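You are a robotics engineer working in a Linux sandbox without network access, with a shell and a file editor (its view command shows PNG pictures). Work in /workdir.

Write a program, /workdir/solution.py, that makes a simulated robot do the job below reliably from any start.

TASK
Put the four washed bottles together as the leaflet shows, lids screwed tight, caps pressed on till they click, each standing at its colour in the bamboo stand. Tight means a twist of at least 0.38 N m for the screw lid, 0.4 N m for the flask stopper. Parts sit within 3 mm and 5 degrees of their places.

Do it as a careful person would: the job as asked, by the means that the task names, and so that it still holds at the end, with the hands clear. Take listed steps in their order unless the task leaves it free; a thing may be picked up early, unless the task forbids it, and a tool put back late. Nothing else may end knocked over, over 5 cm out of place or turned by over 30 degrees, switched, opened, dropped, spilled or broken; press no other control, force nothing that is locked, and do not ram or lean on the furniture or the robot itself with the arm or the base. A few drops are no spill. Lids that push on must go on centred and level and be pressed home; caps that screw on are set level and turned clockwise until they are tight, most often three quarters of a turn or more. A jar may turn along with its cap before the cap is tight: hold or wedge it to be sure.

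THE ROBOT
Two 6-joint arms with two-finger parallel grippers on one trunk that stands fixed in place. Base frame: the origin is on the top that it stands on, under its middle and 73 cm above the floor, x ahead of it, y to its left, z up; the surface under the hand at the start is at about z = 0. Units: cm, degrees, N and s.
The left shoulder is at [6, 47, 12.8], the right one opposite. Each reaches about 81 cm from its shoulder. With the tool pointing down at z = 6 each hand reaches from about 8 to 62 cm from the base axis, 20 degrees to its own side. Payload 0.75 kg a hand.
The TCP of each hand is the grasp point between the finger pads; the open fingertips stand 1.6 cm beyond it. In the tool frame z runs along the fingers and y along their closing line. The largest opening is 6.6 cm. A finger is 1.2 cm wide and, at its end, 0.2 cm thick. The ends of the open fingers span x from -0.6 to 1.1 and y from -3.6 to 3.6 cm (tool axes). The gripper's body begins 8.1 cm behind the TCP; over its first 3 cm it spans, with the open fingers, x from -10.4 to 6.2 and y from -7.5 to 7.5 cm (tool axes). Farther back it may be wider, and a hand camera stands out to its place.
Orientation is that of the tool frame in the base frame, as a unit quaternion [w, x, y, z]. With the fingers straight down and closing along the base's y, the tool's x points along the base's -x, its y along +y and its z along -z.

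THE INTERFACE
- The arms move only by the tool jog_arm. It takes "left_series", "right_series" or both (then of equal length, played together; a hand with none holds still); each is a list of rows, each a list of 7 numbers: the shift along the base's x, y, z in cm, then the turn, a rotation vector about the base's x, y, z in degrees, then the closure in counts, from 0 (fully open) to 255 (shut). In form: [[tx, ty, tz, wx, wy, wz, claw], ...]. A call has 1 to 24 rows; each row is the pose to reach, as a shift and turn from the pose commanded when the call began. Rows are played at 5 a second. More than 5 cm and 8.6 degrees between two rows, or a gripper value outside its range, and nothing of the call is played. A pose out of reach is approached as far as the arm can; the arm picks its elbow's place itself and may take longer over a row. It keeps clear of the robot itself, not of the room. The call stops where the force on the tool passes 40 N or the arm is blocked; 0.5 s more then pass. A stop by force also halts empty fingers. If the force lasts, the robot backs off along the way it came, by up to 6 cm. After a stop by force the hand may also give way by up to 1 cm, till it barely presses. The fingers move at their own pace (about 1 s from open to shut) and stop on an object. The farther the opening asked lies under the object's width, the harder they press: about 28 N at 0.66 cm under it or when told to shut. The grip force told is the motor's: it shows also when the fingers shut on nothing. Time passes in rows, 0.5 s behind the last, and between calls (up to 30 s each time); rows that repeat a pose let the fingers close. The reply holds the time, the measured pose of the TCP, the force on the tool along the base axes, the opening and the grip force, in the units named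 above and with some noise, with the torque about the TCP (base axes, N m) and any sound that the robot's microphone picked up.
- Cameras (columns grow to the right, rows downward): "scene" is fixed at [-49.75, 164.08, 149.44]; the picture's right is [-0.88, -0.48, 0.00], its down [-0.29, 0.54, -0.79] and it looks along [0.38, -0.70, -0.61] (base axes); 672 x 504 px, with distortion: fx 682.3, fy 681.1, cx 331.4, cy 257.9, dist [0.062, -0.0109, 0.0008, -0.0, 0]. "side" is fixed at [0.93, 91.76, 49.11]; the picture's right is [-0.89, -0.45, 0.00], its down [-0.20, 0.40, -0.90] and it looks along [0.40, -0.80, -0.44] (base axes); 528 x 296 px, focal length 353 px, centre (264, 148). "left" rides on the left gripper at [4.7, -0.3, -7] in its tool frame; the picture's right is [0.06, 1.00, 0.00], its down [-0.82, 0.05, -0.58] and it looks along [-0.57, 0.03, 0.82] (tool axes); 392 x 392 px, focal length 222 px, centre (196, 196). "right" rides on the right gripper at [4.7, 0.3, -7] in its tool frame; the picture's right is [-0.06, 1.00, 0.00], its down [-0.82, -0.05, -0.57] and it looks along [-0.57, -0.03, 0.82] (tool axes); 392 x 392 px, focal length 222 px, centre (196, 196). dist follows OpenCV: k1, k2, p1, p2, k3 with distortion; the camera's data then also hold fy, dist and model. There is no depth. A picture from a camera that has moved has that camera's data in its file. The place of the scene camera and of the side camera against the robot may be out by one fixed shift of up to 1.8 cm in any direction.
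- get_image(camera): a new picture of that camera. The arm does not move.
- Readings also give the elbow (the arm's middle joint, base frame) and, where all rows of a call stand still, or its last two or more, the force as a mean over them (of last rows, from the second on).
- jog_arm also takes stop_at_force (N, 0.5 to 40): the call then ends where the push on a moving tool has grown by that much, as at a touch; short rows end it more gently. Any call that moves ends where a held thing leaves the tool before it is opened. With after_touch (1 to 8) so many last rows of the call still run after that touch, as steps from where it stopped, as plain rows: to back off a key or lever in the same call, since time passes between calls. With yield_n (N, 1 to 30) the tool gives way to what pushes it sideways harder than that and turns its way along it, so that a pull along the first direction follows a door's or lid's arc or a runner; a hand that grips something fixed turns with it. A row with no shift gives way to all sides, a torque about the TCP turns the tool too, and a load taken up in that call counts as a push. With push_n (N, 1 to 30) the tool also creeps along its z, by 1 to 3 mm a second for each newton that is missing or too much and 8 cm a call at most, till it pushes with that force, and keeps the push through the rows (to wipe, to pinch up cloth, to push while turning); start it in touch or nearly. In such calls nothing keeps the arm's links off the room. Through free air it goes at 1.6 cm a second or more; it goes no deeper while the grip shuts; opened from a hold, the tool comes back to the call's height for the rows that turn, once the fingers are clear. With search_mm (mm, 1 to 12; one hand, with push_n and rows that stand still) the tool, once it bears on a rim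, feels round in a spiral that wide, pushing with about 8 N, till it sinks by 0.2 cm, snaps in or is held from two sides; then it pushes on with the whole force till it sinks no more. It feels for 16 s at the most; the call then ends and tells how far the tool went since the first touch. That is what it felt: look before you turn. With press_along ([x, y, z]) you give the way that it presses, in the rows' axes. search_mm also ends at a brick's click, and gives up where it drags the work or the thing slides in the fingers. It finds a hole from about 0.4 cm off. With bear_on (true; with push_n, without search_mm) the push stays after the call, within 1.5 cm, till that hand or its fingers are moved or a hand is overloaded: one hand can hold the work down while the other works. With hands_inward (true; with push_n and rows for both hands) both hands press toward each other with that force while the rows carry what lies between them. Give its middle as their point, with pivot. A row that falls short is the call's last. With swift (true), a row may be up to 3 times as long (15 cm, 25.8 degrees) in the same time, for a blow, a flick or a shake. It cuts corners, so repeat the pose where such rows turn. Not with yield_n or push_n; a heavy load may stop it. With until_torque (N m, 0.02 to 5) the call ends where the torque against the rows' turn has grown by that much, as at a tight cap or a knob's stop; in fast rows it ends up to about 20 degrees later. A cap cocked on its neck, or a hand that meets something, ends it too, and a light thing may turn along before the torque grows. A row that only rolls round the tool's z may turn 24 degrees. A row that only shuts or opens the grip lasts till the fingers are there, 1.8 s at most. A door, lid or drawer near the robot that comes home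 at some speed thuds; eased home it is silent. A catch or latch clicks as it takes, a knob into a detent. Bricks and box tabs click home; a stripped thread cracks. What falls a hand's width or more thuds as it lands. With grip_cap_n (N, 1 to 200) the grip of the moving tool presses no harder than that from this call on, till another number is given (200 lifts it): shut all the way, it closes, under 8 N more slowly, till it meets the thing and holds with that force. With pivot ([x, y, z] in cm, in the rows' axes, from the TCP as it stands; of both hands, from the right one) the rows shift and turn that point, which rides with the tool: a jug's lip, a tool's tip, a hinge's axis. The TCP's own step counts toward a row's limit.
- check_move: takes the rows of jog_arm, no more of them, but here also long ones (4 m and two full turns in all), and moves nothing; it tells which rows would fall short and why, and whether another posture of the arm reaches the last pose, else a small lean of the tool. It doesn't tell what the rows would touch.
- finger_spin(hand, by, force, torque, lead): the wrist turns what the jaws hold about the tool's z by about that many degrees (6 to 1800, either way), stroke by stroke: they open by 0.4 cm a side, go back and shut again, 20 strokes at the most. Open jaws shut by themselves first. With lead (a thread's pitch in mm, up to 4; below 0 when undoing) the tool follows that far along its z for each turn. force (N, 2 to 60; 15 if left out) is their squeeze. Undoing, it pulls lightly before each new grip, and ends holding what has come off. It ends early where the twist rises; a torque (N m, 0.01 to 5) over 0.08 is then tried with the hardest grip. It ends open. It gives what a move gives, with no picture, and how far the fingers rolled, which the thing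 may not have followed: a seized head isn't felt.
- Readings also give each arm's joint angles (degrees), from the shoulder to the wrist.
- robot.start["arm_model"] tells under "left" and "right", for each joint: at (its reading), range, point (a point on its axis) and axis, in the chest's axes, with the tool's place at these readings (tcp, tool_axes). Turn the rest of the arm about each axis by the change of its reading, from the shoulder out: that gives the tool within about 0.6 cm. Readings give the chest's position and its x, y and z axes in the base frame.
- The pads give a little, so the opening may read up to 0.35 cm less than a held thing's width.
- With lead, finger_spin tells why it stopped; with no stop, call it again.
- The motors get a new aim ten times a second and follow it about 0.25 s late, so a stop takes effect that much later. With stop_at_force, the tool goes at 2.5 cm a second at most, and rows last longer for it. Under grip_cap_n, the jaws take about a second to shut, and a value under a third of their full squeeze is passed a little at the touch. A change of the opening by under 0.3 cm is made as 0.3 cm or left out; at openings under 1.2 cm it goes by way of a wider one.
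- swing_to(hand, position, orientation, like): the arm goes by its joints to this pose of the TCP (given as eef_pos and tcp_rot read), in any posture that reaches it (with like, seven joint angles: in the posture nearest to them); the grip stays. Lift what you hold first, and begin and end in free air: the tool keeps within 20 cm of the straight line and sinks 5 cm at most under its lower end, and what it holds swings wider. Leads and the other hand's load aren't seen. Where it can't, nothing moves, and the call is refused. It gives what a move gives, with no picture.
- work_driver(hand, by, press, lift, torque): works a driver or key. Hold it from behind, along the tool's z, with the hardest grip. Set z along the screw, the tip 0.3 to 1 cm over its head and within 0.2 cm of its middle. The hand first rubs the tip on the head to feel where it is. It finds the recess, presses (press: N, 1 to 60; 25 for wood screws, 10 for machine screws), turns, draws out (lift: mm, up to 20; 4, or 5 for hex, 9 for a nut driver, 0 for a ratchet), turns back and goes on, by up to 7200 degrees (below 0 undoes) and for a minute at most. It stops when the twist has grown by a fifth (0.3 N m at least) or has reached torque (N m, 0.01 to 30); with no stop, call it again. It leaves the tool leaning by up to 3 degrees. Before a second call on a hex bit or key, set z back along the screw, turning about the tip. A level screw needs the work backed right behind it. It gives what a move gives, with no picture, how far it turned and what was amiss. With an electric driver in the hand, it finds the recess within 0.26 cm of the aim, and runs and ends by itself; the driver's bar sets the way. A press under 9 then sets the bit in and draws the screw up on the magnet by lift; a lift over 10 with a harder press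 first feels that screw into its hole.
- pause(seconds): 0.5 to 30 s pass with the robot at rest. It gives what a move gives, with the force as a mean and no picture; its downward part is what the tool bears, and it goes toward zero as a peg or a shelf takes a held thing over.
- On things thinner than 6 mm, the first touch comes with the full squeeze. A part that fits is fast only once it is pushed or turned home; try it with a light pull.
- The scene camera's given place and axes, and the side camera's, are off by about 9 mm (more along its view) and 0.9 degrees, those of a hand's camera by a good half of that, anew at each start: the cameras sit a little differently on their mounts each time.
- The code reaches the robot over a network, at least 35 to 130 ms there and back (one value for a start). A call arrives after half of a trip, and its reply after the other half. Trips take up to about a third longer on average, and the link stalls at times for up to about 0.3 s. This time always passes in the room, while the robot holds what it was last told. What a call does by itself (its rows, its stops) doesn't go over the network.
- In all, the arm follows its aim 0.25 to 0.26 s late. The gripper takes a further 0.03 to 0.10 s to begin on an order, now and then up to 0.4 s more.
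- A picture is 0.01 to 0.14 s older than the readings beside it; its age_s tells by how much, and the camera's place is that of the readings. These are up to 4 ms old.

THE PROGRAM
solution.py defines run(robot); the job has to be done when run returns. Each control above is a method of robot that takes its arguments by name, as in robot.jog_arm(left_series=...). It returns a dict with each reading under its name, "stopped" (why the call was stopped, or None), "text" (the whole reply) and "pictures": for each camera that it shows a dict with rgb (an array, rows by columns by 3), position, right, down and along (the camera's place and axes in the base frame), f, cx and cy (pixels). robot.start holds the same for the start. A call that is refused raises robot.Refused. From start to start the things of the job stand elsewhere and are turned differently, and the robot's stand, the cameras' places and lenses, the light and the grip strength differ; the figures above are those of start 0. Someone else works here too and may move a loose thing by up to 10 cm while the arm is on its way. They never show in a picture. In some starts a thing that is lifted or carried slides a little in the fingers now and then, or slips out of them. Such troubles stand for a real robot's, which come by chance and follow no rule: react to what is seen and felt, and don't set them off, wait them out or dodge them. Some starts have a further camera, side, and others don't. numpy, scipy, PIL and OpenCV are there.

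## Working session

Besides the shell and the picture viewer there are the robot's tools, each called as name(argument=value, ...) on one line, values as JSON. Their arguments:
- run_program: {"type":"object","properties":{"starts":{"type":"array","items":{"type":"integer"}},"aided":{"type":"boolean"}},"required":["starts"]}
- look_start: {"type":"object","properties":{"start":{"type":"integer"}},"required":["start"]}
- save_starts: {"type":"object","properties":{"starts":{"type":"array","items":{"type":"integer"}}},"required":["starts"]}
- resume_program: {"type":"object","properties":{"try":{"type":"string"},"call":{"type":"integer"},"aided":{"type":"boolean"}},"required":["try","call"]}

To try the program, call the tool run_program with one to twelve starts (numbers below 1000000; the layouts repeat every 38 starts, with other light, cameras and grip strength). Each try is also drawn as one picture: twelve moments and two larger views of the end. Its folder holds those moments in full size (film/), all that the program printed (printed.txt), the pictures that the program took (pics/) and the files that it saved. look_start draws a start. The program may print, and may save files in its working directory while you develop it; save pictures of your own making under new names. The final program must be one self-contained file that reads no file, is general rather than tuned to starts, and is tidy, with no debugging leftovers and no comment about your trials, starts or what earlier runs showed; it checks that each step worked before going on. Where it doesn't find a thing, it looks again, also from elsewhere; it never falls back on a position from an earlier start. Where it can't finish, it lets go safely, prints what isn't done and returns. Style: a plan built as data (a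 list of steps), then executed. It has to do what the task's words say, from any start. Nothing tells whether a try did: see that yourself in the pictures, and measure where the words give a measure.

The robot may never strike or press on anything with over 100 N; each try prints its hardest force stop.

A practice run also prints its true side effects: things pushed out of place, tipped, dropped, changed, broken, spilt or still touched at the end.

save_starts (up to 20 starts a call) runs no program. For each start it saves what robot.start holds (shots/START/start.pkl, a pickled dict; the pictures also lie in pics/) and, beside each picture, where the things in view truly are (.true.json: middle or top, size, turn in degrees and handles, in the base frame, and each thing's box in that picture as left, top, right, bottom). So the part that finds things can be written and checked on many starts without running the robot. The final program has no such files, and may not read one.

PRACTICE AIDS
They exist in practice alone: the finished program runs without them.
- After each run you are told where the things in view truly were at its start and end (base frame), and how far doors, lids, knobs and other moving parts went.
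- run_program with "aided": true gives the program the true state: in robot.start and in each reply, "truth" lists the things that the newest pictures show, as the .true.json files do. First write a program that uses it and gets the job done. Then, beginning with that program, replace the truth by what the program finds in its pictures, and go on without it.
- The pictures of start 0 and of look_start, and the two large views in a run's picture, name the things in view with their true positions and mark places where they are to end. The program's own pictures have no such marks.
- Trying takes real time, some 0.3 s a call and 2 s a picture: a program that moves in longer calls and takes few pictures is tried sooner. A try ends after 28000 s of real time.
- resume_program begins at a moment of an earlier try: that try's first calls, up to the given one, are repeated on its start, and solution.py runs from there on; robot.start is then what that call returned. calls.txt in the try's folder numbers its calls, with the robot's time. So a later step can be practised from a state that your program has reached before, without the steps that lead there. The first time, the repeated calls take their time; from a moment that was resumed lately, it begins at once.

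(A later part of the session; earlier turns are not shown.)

```bash
cd /workdir; cat src/80_job.py
```

```text
# --------------------------------------------------------------------------- putting the bottles together

@dataclass(frozen=True)
class Step:
    action: str
    part: str
    base: str
    depth: float  # how far the part's foot ends under the top of its base


PLAN = [
    Step("insert", "infuser bottle", "stand", 2.6),
    Step("insert", "mixer bottle", "stand", 2.6),
    Step("insert", "tea flask", "stand", 2.6),
    Step("insert", "filter bottle", "stand", 2.6),
    Step("insert", "filter holder", "filter bottle", 7.0),
    Step("insert", "tea basket", "tea flask", 6.0),
    Step("sink", "wire ball", "mixer bottle", 14.6),
    Step("insert", "fruit basket", "infuser bottle", 8.5),
    Step("insert", "carbon filter", "filter holder", 3.6),
    Step("insert", "strainer", "mixer bottle", 1.4),
    Step("insert", "pip sieve", "fruit basket", 0.9),
    Step("recheck", "carbon filter", "filter holder", 3.6),
    Step("screw", "yellow lid", "filter bottle", 1.25),
    Step("recheck", "tea basket", "tea flask", 6.0),
    Step("screw", "stopper", "tea flask", 1.25),
    Step("recheck", "strainer", "mixer bottle", 1.4),
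    Step("screw", "blue lid", "mixer bottle", 1.25),
    Step("recheck", "pip sieve", "fruit basket", 0.9),
    Step("screw", "green lid", "infuser bottle", 1.25),
    Step("click", "yellow cap", "yellow lid", 1.5),
    Step("click", "red cup", "stopper", 2.95),
    Step("click", "blue cap", "blue lid", 1.5),
    Step("click", "green cap", "green lid", 1.5),
]
THREAD_START = 0.8  # how far a lid sinks over its neck before it is turned
TIGHT = 0.66  # N m as read at the wrist, which leaves well over 0.4 after the joints' friction
PRESSES = (8, 14, 19, 24, 29, 34)
LID_LIFT = 4.3  # from the grip on a lid to where the open fingers can swing over it
EDGE_RISE = 0.05 * UP  # of a bottle, for each degree that it tips over the edge of its foot
FINGERTIP = np.array([0.22, 0.0, 1.6])
CLICKS = {"click", "snap"}
ATTEMPTS = 6
# Offsets (in the direction of its swing, and across that) at which a part is tried on its opening.
FEELS = np.array([(along + row % 2 / 2, 0.9 * row) for row in range(-2, 3) for along in range(-4, 5)])
FEEL_STEPS = {"insert": 0.3, "screw": 0.2, "click": 0.17}  # the unit of these offsets


class Job(Carrier):
    """Carries out the steps of the plan."""

    def base_of(self, step):
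        return self.parts.get(step.base, self.stand)

    def mouth(self, step):
        """The middle of the opening or spout that a step's part goes to."""
        if step.base == "stand":
            return self.stand.to_world(self.stand.shape.hole(self.parts[step.part].colour)) + step.depth * UP
        return self.parts[step.base].top()

    def stack(self, step):
        """What the part of a step comes to touch or pass closely."""
        if step.base == "stand":
            return []
        return [part for part in self.parts.values() if part.base and part.bottle() is self.parts[step.base].bottle()]

    def headroom(self, step):
        return max([part.top()[2] - self.mouth(step)[2] for part in self.stack(step)] + [0])

    def vantage(self, arm, axes, above, marks):
        """Joints near those that hold the part at above, from which the camera sees much of one of the marks.

        Returns them and that mark, which is None if none shows well.
        """
        best, hold = (-np.inf, None, None), arm.held
        others = [thing for thing in self.room.things if thing.at is not None]
        for back, aside in [(back, aside) for back in (0, 3, 6, 9, 13) for aside in (0, -3, 3, -6, 6)]:
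            q = arm.model.joints(above + np.cross(axes[:, 1], UP) * -back + axes[:, 1] * aside - axes @ hold.at, axes)
            if in_range(q) and (back == aside == 0 or self.room.clearance(arm, q, hold=hold)[0] > 1.2):
                view = View(arm.model, q, arm.width)
                hold.carry(*arm.model.tool(q)[:2])
                for k, mark in enumerate(marks):
                    points = visible_outline(view, mark, others)[0]
                    nearness = np.exp(-(np.linalg.norm(points - above, axis=1) / 12) ** 2).sum()
                    worth = min(nearness, 70) * (0.4 if k else 1)
                    worth += 20 * (len(points) > 25) - 2.5 * math.hypot(back, aside)
                    best = max(best, (worth, q, mark if len(points) > 25 else None), key=lambda item: item[0])
        if best[1] is None:
            raise Trouble(f"the {hold.thing.name} cannot be brought to its place")
        return best[1:]

    def present(self, step, lowest, gap):
        """Fetches the part and holds it upright, its foot gap over the middle of the mouth."""
        part, base = self.parts[step.part], self.base_of(step)
        sunk = self.stand.at[2]
        for member in self.rack():
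            member.at = member.at - sunk * UP
        high = self.headroom(step) + 2.2
        arm, axes = self.fetch(part, self.mouth(step) - lowest * UP, lowest + high, self.stack(step))
        marks = self.rack() if base is self.stand else [base, *self.stack(step)]
        q, mark = self.vantage(arm, arm.held.upright(axes), self.mouth(step) + high * UP, marks)
        self.go(arm, q)
        shot = self.look(arm)
        seen = self.measure_held(arm, shot)
        if mark:
            self.lock_rack(shot, self.rack(), 1.2)
            self.lock_rack(shot, self.stack(step) or [mark], 0.4)
            if not self.measure(shot, mark, 0.2):
                raise Trouble(f"the {mark.name} is not seen at its place")
        for height, pace in ((high - 1, 2.0), (gap, 1.0)):
            arm.reach(arm.held.at, self.mouth(step) + height * UP, arm.held.upright(axes), pace)
            arm.settle(arm.held.at, self.mouth(step) + height * UP, arm.held.upright(axes), 0.15, 0.3, 3)
            self.check(arm)
        shot = self.look(arm)
        if self.measure_held(arm, shot) < 0.68 * seen:
            raise Trouble(f"the {part.name} has shifted in the fingers")
        self.measure(shot, base, 0.3)
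        arm.settle(arm.held.at, self.mouth(step) + gap * UP, arm.held.upright(axes), 0.07, 0.25, 5)
        self.check(arm)
        return arm, arm.held.upright(axes)

    def lower(self, arm, step, axes, depth, offset=0.0):
        """Lowers the held part's foot to this depth under the mouth; returns by how much it stays above that."""
        goal = self.mouth(step) - depth * UP + offset
        arm.reach(arm.held.at, goal, arm.held.upright(axes), 0.8)
        self.check(arm)
        arm.held.carry(*arm.pose())
        self.note("lower", step.part, arm.held.thing.at - goal, arm.force)
        return arm.held.thing.at[2] - goal[2]

    def seat(self, step):
        """Takes a step's part as part of the rack from now on."""
        part = self.parts[step.part]
        part.base, part.at, part.axes = self.base_of(step), self.mouth(step) - step.depth * UP, np.eye(3)

    def is_seated(self, shot, step):
        """Whether this picture shows a step's part upright at its place."""
        part = self.parts[step.part]
        self.measure(shot, self.base_of(step), 0.8)
        others = [thing for thing in self.room.things if thing.at is not None and thing is not part]
        probe = replace(part)
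        match = lock(shot, [probe], others, 0.8)
        share = fit([shot], probe, others, np.diag([.3, .3, .4, 3, 3, 0])[:5], probe.top(), (3, 2, 1.5))[1]
        self.note("inspect", part.name, probe.top() - part.top(), lean(probe.axes), match, share, shot, probe)
        return match > 0.2 and share > 0.35 and np.abs(probe.top() - part.top()).max() < 0.7 and lean(probe.axes) < 6

    def looks_seated(self, step):
        return any(self.is_seated(shot, step) for shot in self.looks_at(self.parts[step.part].top()))

    def leave(self, arm, step):
        """Lets the part go, and checks in a picture that it has got to its place."""
        self.let_go(arm)
        self.seat(step)
        if not self.is_seated(self.look(arm), step):
            self.confirm(step)

    def confirm(self, step):
        """Looks at a step's part from several sides, and searches the table for it if it is not seen at its place."""
        if not self.looks_seated(step):
            self.doubt(step, "is not seen to sit right", everywhere=True)

    def doubt(self, step, reason, everywhere):
        """Searches the table for a part that was not confirmed at its place; if it is not there, it is left."""
        part = self.parts[step.part]
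        self.find_again(part, everywhere)
        if part.at is not None:
            raise Trouble(f"the {part.name} fell off")
        self.seat(step)
        print(f"The {part.name} {reason}.")

    def feel_in(self, arm, step, axes, depth):
        """Feels with the held part's foot for its opening or spout, and returns the offset at which it went home.

        A lid or cap whose rim is caught swings in the fingers, and that shows on which side its place lies.
        """
        frame = np.array([unit(np.cross(axes[:, 1], UP)), axes[:, 1]]) * FEEL_STEPS[step.action]
        costs = np.hypot(0.8 * FEELS[:, 0], FEELS[:, 1])
        for attempt in range(16):
            k, before = costs.argmin(), arm.held
            offset, level, costs[k] = FEELS[k] @ frame, before.upright(axes), np.inf
            if lean(level @ axes.T) > 15:
                break
            if attempt:
                arm.reach(before.at, self.mouth(step) + offset + 0.5 * UP, level, 1.0)
                arm.settle(before.at, self.mouth(step) + offset + 0.5 * UP, level, 0.07, 0.25, 4)
            left = self.lower(arm, step, axes, depth, offset)
            if left > 0.3:
                self.measure_held(arm, self.look(arm), touched=True)
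            swing = spin_of(arm.held.axes @ before.axes.T)[1]
            self.note("feel", FEELS[k], left, swing)
            if left < 0.55 and lean(arm.held.thing.axes) < 8:
                return offset
            if abs(swing) > 0.8 and step.action != "insert":
                costs += min(abs(swing) / 2, 2) * ((FEELS[:, 0] - FEELS[k, 0]) * swing >= 0)
        raise Trouble(f"the {step.part} does not go in")

    def insert(self, step):
        """Lowers a part into its opening as far as the fingers can follow, and lets it go."""
        if self.parts[step.part].base is None:
            depth = min(step.depth - 0.1, self.parts[step.part].shape.grip - 0.15)
            arm, axes = self.present(step, depth, 0.55)
            offset = self.feel_in(arm, step, axes, 1.0) if depth > 1.3 else np.zeros(3)
            if self.lower(arm, step, axes, depth, offset) > 0.6:
                raise Trouble(f"the {step.part} does not go down to its seat")
            self.leave(arm, step)

    def recheck(self, step):
        """Looks whether a part that was put in earlier is still there, and puts it in again if it has come off."""
        if self.parts[step.part].base:
            self.confirm(step)
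        self.insert(step)

    def sink(self, step):
        """Lets a part go at the mouth of its bottle, and listens for it to land."""
        arm, axes = self.present(step, 0, 0.4)
        self.lower(arm, step, axes, 0)
        arm.heard.clear()
        self.let_go(arm)
        self.seat(step)
        if "thud" not in arm.heard:
            self.doubt(step, "was not heard to land", everywhere=False)

    def stacked_with(self, part):
        return [other for other in self.parts.values() if other.base and other.bottle() is part.bottle()]

    def best_stroke(self, part, longest, wedge=np.zeros(3)):
        """The arm and its tool axes, ten degrees apart, for the best clockwise turn of a lid, up to longest degrees.

        The turn must also be possible with the bottle leaning by the rotation vector wedge.
        """
        best, foot, turns = (0, None, None), part.bottle().at, np.arange(150, -151, -10)
        for arm, tilt in product(self.arms, range(0, 41, 4)):
            axes = tool_axes(heading(arm.side, part.at) + turns, tilt)
            tcp = part.at + grip_point(part.shape, tilt) - axes @ TIP
            q = np.array([arm.model.joints(foot + (tcp - foot) @ spin(wedge).T, spin(wedge) @ axes),
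                          arm.model.joints(tcp, axes), arm.model.joints(tcp + LID_LIFT * UP, axes)])
            good = (in_range(q) & (q[..., 2] > 36) & (np.abs(q[..., 3:]) < [70, 110, 150]).all(-1)).all(0)
            good[1:] &= np.abs(np.diff(q, axis=1)).max((0, 2)) < 25
            safety = np.zeros(len(turns))
            if good.any():
                gaps = self.room.clearance(arm, q[:, good].reshape(-1, 6), OPEN, ignore=self.stacked_with(part))
                safety[good] = np.interp(gaps.reshape(3, -1).min(0), [-1, 0.1, 0.5, 1.2], [0.001, 0.1, 0.55, 1])
            for first, last in combinations(range(len(turns)), 2):
                degrees = turns[first] - turns[last]
                aside = abs(turns[first] + turns[last])
                worth = (degrees - aside / 100) * (1 - tilt / 70) * safety[first:last + 1].min()
                if degrees <= longest and worth > best[0]:
                    best = worth, arm, axes[first:last + 1]
        if best[1] is None:
            raise Trouble(f"the {part.name} cannot be turned")
        return best[1:]

    def grip_lid(self, arm, part, axes):
        """Brings the fingers down round a lid that sits on its bottle, and shuts them."""
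        up = part.axes[:, 2]
        inside = part.axes @ grip_point(part.shape, lean(part.axes.T @ axes))
        (tcp, tool), above = arm.pose(), part.at + inside + LID_LIFT * up
        if arm.claw:
            self.free_hand(arm)
        if np.linalg.norm(tcp + tool @ TIP - above) < 1.0 and abs(lean(tool) - lean(axes)) < 3:
            ends = [(bearing(frame) - heading(arm.side, part.at) + 180) % 360 - 180 for frame in (tool, axes)]
            arm.follow([self.joints_for(arm, TIP, above, about(2, yaw) @ axes)
                        for yaw in np.linspace(ends[0] - ends[1], 0, 12)[1:]])
        else:
            self.go(arm, self.joints_for(arm, TIP, above, axes))
        if not self.measure(self.look(arm), part, 0.6, 0.75):
            raise Trouble(f"the {part.name} is not seen on its bottle")
        for height, within, level in ((3.2, 0.15, 0.5), (0, 0.13, 0.3)):
            arm.reach(TIP, part.at + inside + height * up, axes, 1.0)
            arm.settle(TIP, part.at + inside + height * up, axes, within, level, 3)
        self.check(arm)
        arm.set_width(0)
        if abs(arm.width - part.shape.width + 0.1) > 0.5:
            raise Trouble(f"the fingers missed the {part.name}")

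    def release_lid(self, arm, middle, axes):
        arm.set_width(OPEN)
        axes = about(2, bearing(arm.pose()[1]) - bearing(axes)) @ axes
        arm.reach(TIP, middle + LID_LIFT * UP, axes, 1.5)
        arm.settle(TIP, middle + LID_LIFT * UP, axes, 0.5, 0.5, 3)

    def run_down(self, part):
        """Gives a lid one clockwise stroke, pressing on it so that the bottle stays. Returns the degrees turned."""
        arm, stroke = self.best_stroke(part, 160)
        self.grip_lid(arm, part, stroke[0])
        (tcp, tool), path, degrees = arm.pose(), [arm.q] * 2, 10 * (len(stroke) - 1)
        for angle in np.linspace(0, degrees, int(degrees / 7.6) + 2)[1:]:
            path.append(arm.model.refine(path[-1], TIP, tcp + tool @ TIP, about(2, -angle) @ tool, 1.0))
        arm.play(path, push_n=11, press_along=DOWN)
        self.check(arm)
        self.note("run down", part.name, arm.side, lean(tool), degrees, arm.torque[2], arm.pose()[0] + arm.pose()[1] @ TIP - tcp - tool @ TIP)
        self.note("T", arm, part)
        self.press(arm, 2, 3)
        self.release_lid(arm, tcp + tool @ TIP, stroke[0])
        return degrees

    @staticmethod
    def rock(arm, foot, middle, axes, turns, force):
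        """Presses on a gripped lid and takes it through these turns, from upright, about the bottle's foot."""
        path = [arm.q]
        for turn in spin(turns):
            path.append(arm.model.refine(path[-1], TIP, foot + turn @ (middle - foot), turn @ axes, 1.0))
        arm.play(path[1:], push_n=force, press_along=DOWN)

    def wedging_plan(self, part, most, other_way):
        """The hinge about which to lean a lid's bottle across the stand, and the arm and stroke for that.

        A lid's twist swings the soft arm anticlockwise about its shoulder, which should not undo the lean.
        """
        nearer = -np.sign(self.stand.axes[0, 1]) * self.stand.axes[:, 1]
        hinge = np.cross(UP, nearer)
        arm, stroke = self.best_stroke(part, 70, hinge * most)
        if (unit(np.cross(UP, part.at - SHOULDER[arm.side])) @ nearer < -0.72) != other_way:
            with suppress(Trouble):
                return -hinge, *self.best_stroke(part, 70, -hinge * most)
        return hinge, arm, stroke

    def tighten(self, part, most, other_way):
        """Leans the bottle by up to most degrees, so that it jams in its hole, and turns its lid. True if tight."""
        hinge, arm, stroke = self.wedging_plan(part, most, other_way)
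        self.note("wedging", arm.side, hinge, len(stroke), lean(stroke[0]))
        self.grip_lid(arm, part, stroke[0])
        foot, middle, tool, gripped = part.bottle().at, arm.point(TIP), arm.pose()[1], arm.width
        leaning, twist = 9.0, 0.0
        self.rock(arm, foot, middle, tool, np.outer([0, 0, 0.2, 0.4, 0.6, 0.8, 1], leaning * hinge), 12)
        for _ in range(2 * len(stroke) - 2):
            self.check(arm)
            if twist > TIGHT or arm.width < gripped - 0.15:
                break
            more = min(0.6, most - leaning) if twist < 0.5 else 0.0
            leaning += more
            axis = spin(hinge * leaning) @ UP
            arm.jog([np.r_[0, 0, 0, more * hinge - 5 * axis]], pivot=list(foot - arm.pose()[0]))
            twist = (arm.torque + np.cross(arm.pose()[1] @ -TIP, arm.force) / 100) @ axis
            self.note("  twist", leaning, twist, arm.torque, arm.force)
        self.note("T", arm, part)
        arm.forget_lag(arm.q)
        axes = about(2, bearing(spin(-hinge * leaning) @ arm.pose()[1]) - bearing(tool)) @ tool
        self.rock(arm, foot, middle, axes, np.outer([8, 6, 4, 2, 0, 0], hinge), 3)
        self.release_lid(arm, middle, stroke[0])
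        return twist > TIGHT

    def wedge_of(self, part):
        """The rotation vector by which the bottle under a lid is seen to lean; zero if that is not seen."""
        foot, guesses = part.bottle().at, [(0.25, np.zeros(3))]
        others = [thing for thing in self.room.standing() if thing not in self.stacked_with(part)]
        for shot in islice(self.looks_at(part.top()), 1):
            for turn in [np.zeros(3), *about(2, np.arange(0, 360, 36)) @ [10, 0, 0]]:
                probe = replace(part)
                probe.shift(np.r_[EDGE_RISE * np.linalg.norm(turn), turn], foot)
                guesses.append((lock(shot, [probe], others, 1.2), np.degrees(np.cross(UP, unit(probe.at - foot)))))
        self.note("wedge", *[guess[0] for guess in guesses], max(guesses, key=lambda guess: guess[0])[1])
        return max(guesses, key=lambda guess: guess[0])[1]

    def straighten(self, part):
        """Sets the bottle under a lid upright, if it sticks leaning in its hole."""
        wedge, foot, stack = self.wedge_of(part), part.bottle().at, self.stacked_with(part)
        if np.linalg.norm(wedge) < 5:
            return
        arm, stroke = self.best_stroke(part, 10, wedge)
        middle = part.at + grip_point(part.shape, lean(stroke[0]))
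        try:
            for member in stack:
                member.shift(np.r_[EDGE_RISE * np.linalg.norm(wedge), wedge], foot)
            self.grip_lid(arm, part, spin(wedge) @ stroke[0])
            self.rock(arm, foot, middle, stroke[0], np.outer([0.8, 0.6, 0.4, 0.2, 0, 0], wedge), 3)
            self.release_lid(arm, middle, stroke[0])
        finally:
            for step in PLAN:
                if self.parts[step.part] in stack:
                    self.seat(step)
        self.find_rack()

    def screw(self, step):
        """Sets a lid level on the thread of its bottle, runs it down and tightens it."""
        part, turned = self.parts[step.part], 0
        if part.base is None:
            arm, axes = self.present(step, THREAD_START, 0.5)
            self.feel_in(arm, step, axes, THREAD_START + 0.1)
            self.press(arm, 5)
            self.note("set on", arm.held.thing.at - self.mouth(step))
            self.leave(arm, replace(step, depth=THREAD_START))
        while turned < 470:
            turned += self.run_down(part)
        for attempt, most in enumerate(np.linspace(12.5, 15, 8)):
            if self.tighten(part, most, attempt % 3 == 2):
                break
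            self.run_down(part)
        else:
            print(f"The {part.name} was not felt to get tight.")
        self.seat(step)

    def press_home(self, arm, step, point, axes, forces):
        """Presses harder and harder, a point of the tool frame kept over the mouth. True once a click is heard."""
        for force in forces:
            centred = np.r_[self.mouth(step)[:2], arm.point(point)[2]]
            self.press(arm, force, 4, arm.model.refine(arm.q, point, centred, axes))
            self.note("press", step.part, force, arm.point(point) - self.mouth(step), arm.force)
            if arm.heard & CLICKS or arm.point(point)[2] < self.mouth(step)[2] - step.depth - 0.3:
                break
        self.press(arm, 2, 4)
        return bool(arm.heard & CLICKS)

    def press_with_tips(self, step):
        """Presses on the middle of a cap with shut fingers. True if it is heard to click."""
        part = self.parts[step.part]
        foot = part.top() - part.shape.grip * UP
        options = [(cost, arm, axes) for arm in self.arms
                   for cost, axes in zip(*self.grips(arm, part, foot, 3, self.stack(step)))]
        _, arm, axes = min(options, key=lambda option: option[0])
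        self.go(arm, self.joints_for(arm, FINGERTIP, part.top() + 2.5 * UP, axes))
        if not self.measure(self.look(arm), part, 0.8):
            raise Trouble(f"the {part.name} is not seen at its place")
        arm.set_width(0)
        arm.reach(FINGERTIP, part.top() + 0.6 * UP, axes, 1.0)
        arm.settle(FINGERTIP, part.top() + 0.6 * UP, axes, 0.15, 0.3, 3)
        arm.heard.clear()
        clicked = self.press_home(arm, step, FINGERTIP, axes, PRESSES)
        self.withdraw(arm)
        arm.set_width(OPEN)
        return clicked

    def click(self, step):
        """Presses a cap on till it is heard to click."""
        if self.parts[step.part].base is None:
            arm, axes = self.present(step, step.depth, 0.5)
            arm.heard.clear()
            self.feel_in(arm, step, axes, 1.0)
            self.lower(arm, step, axes, step.depth - 0.4)
            clicked = self.press_home(arm, step, arm.held.at, arm.held.upright(axes), PRESSES[:4])
            if not clicked and arm.held.thing.at[2] > self.mouth(step)[2] - step.depth + 0.8:
                raise Trouble(f"the {step.part} jams on its way down")
            self.leave(arm, step)
            if clicked:
                return
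        if not self.press_with_tips(step):
            print(f"The {step.part} was not heard to click.")

    def recover(self, step):
        """After a trouble: empties the hands, and finds out where the stand and the step's part are now."""
        part = self.parts[step.part]
        for arm in self.arms:
            self.free_hand(arm)
        near = part.at
        if part.base is None:
            part.at = None
        self.find_rack()
        topmost = max(self.stack(step), key=lambda member: member.top()[2], default=self.stand)
        if topmost.name in SCREWED:
            self.straighten(topmost)
        if near is not None and np.linalg.norm((near - self.mouth(step))[:2]) < 2.5:
            self.seat(step)
            if self.looks_seated(step):
                return
        part.at = near
        self.find_again(part)

    def carry_out(self, step):
        """Does one step, and begins it anew after a trouble."""
        actions = {"insert": self.insert, "sink": self.sink, "recheck": self.recheck, "screw": self.screw,
                   "click": self.click}
        for attempt in range(ATTEMPTS):
            try:
                if attempt:
                    self.recover(step)
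                return actions[step.action](step)
            except FAULTS as trouble:
                print(f"Trouble: {trouble}.")
                self.note("TROUBLE", trouble)
        raise Trouble(f"gave up on the {step.part}")

    def finish(self):
        """Leaves both hands empty and well clear of everything."""
        for arm in self.arms:
            try:
                self.free_hand(arm)
                self.travel(arm, self.polar(arm, *PARKED))
            except FAULTS as trouble:
                print(f"Trouble: {trouble}.")


def run(robot):
    job, steps = Job(robot), list(PLAN)
    try:
        job.survey()
        while steps:
            job.carry_out(steps[0])
            steps.pop(0)
    except FAULTS as trouble:
        print(f"Stopping: {trouble}.")
    job.finish()
    for step in steps:
        print(f"Not done: {step.action} {step.part} ({step.base}).")
    if not steps:
        print("All steps are done.")
```

```bash
cd /workdir; cat /tmp/seq.py; ls runs/053_start120/pics | grep png | tail -14; head -5 runs/053_start111/calls.txt | cut -c1-200; for s in 111 114 119 143; do echo == $s; grep -n -i -E "thud|left the tool|slip|stopped|leaves" runs/053_start$s/calls.txt | cut -c1-220 | head -12; done
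```

```text
import sys,glob,os,cv2,numpy as np
run,t0,t1,n=sys.argv[1],float(sys.argv[2]),float(sys.argv[3]),int(sys.argv[4])
C=[l.split() for l in open(run+'/calls.txt') if 'get_image' in l]; P=sorted(glob.glob(run+'/pics/*.png'),key=lambda p:int(os.path.basename(p).split('_')[0]))[-len(C):]
S=[(c,p) for c,p in zip(C[-len(P):],P) if t0<=float(c[1])<=t1]; print(len(S))
S=[S[i] for i in sorted(set(np.linspace(0,len(S)-1,n).astype(int)))]; T=[]
for c,p in S:
    im=cv2.resize(cv2.imread(p)[::-1,::-1],(220,220),interpolation=cv2.INTER_AREA); cv2.putText(im,f'{c[0]} {float(c[1]):.0f}s {os.path.basename(p).split("_")[1][0]}',(3,14),0,.5,(0,255,0),1); T.append(im)
while len(T)%8: T.append(T[0]*0)
cv2.imwrite(sys.argv[5],np.vstack([np.hstack(T[i:i+8]) for i in range(0,len(T),8)]))
797_left.png
807_left.png
810_left.png
813_left.png
816_left.png
818_left.png
822_left.png
833_left.png
835_left.png
838_left.png
841_left.png
843_left.png
847_left.png
859_left.png
1 4.6 s jog_arm
2 7.0 s jog_arm
3 8.4 s jog_arm
4 8.5 s get_image
5 10.5 s jog_arm
== 111
== 114
== 119
== 143
```

```bash
cd /workdir; python3 - <<'E'
import cv2,glob,numpy as np
fs=sorted(glob.glob('runs/053_start120/pics/*.png'))[-24:]
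T=[cv2.resize(cv2.imread(f),(250,250)) for f in fs]
for t,f in zip(T,fs): cv2.putText(t,f.split('/')[-1][:-4],(4,16),0,.5,(0,255,255),1)
cv2.imwrite('/tmp/m.png',np.vstack([np.hstack(T[i:i+6]) for i in range(0,24,6)]))
E
```

```text
(no output)
```

View /tmp/m.png

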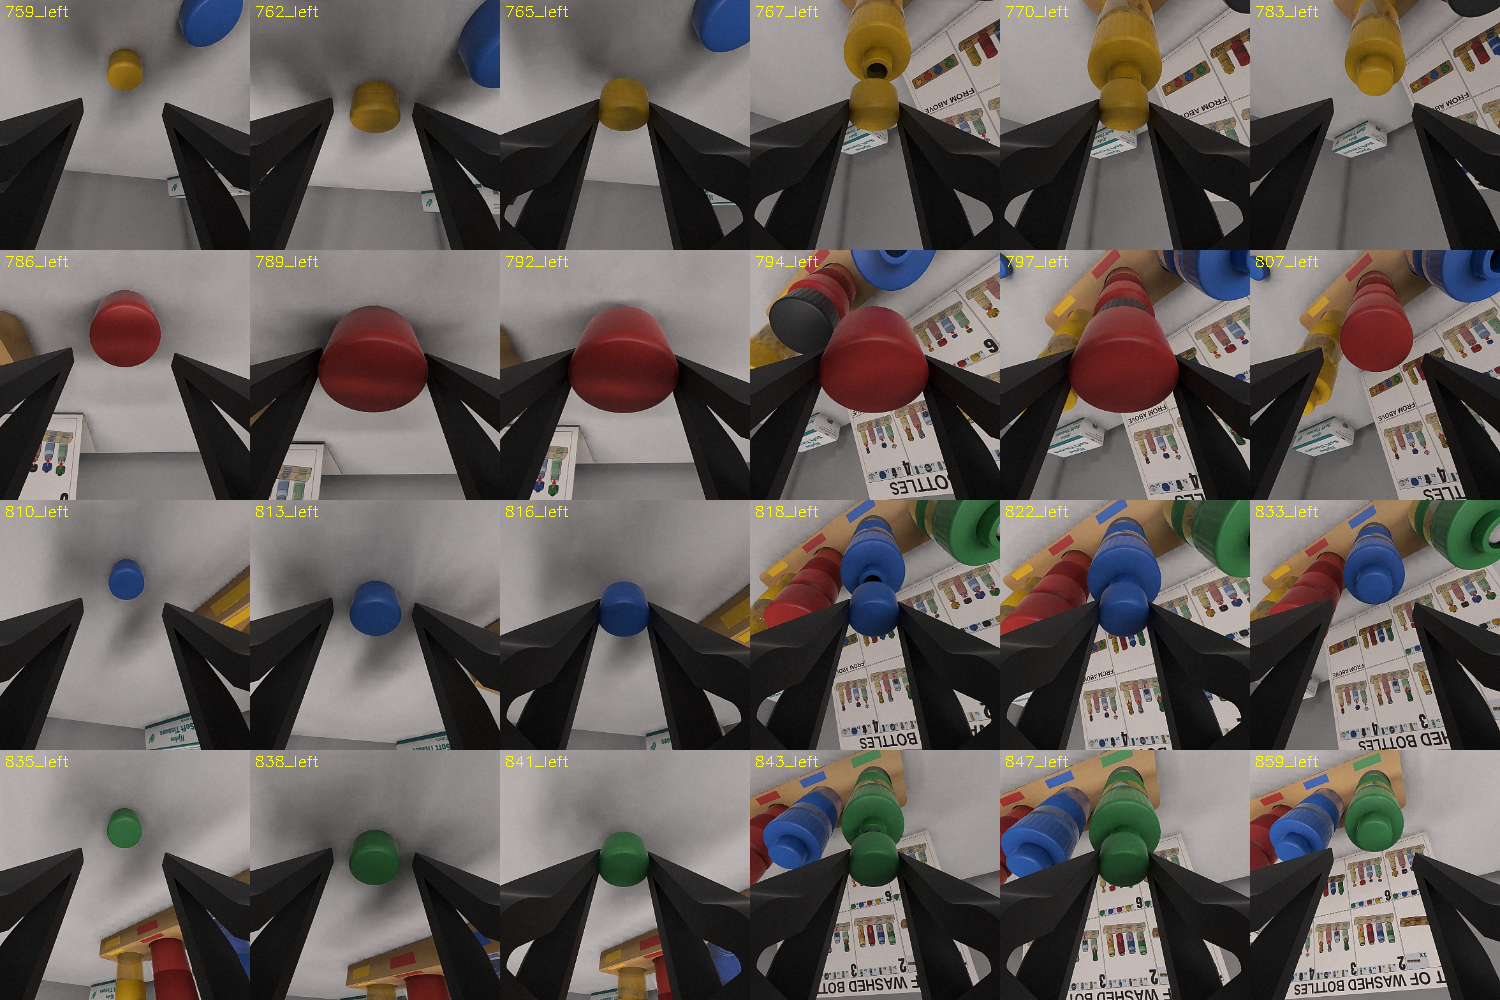

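```bash
cd /workdir; python3 /tmp/seq.py runs/053_start111 90 230 16 /tmp/a.png; python3 /tmp/seq.py runs/053_start114 90 300 16 /tmp/b.png; python3 /tmp/seq.py runs/053_start119 45 150 16 /tmp/c.png; python3 /tmp/seq.py runs/053_start143 80 220 16 /tmp/d.png; python3 -c "
import cv2,numpy as np
cv2.imwrite('/tmp/m.png',np.vstack([cv2.imread(f'/tmp/{k}.png') for k in 'abcd']))"
```

```text
30
44
27
28
```

View /tmp/m.png

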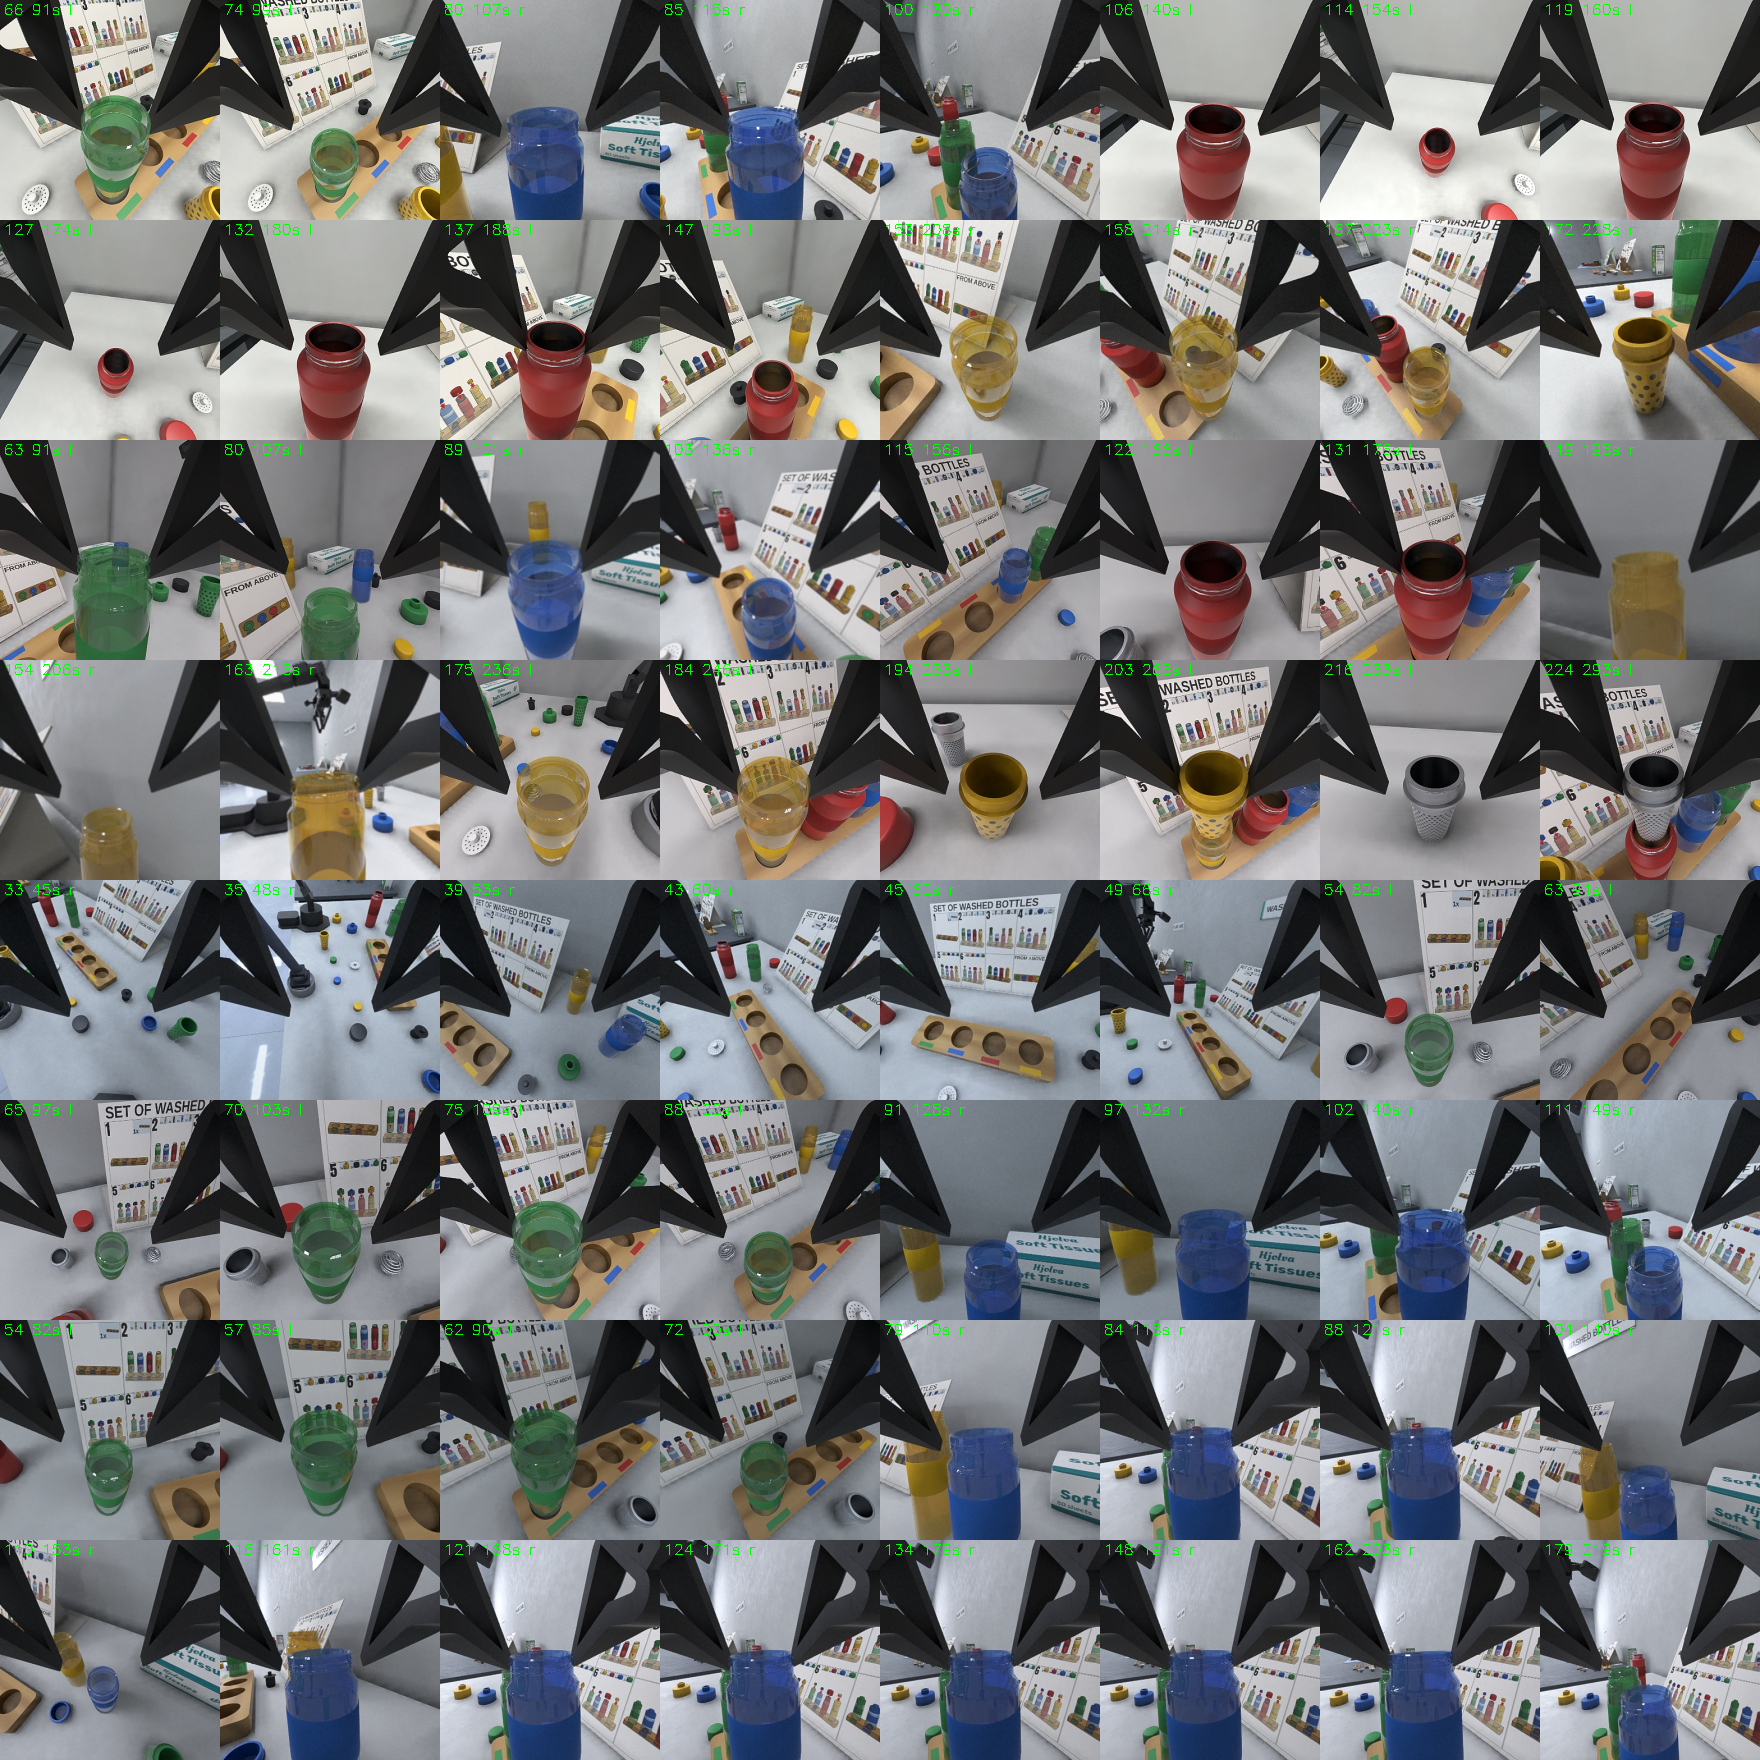

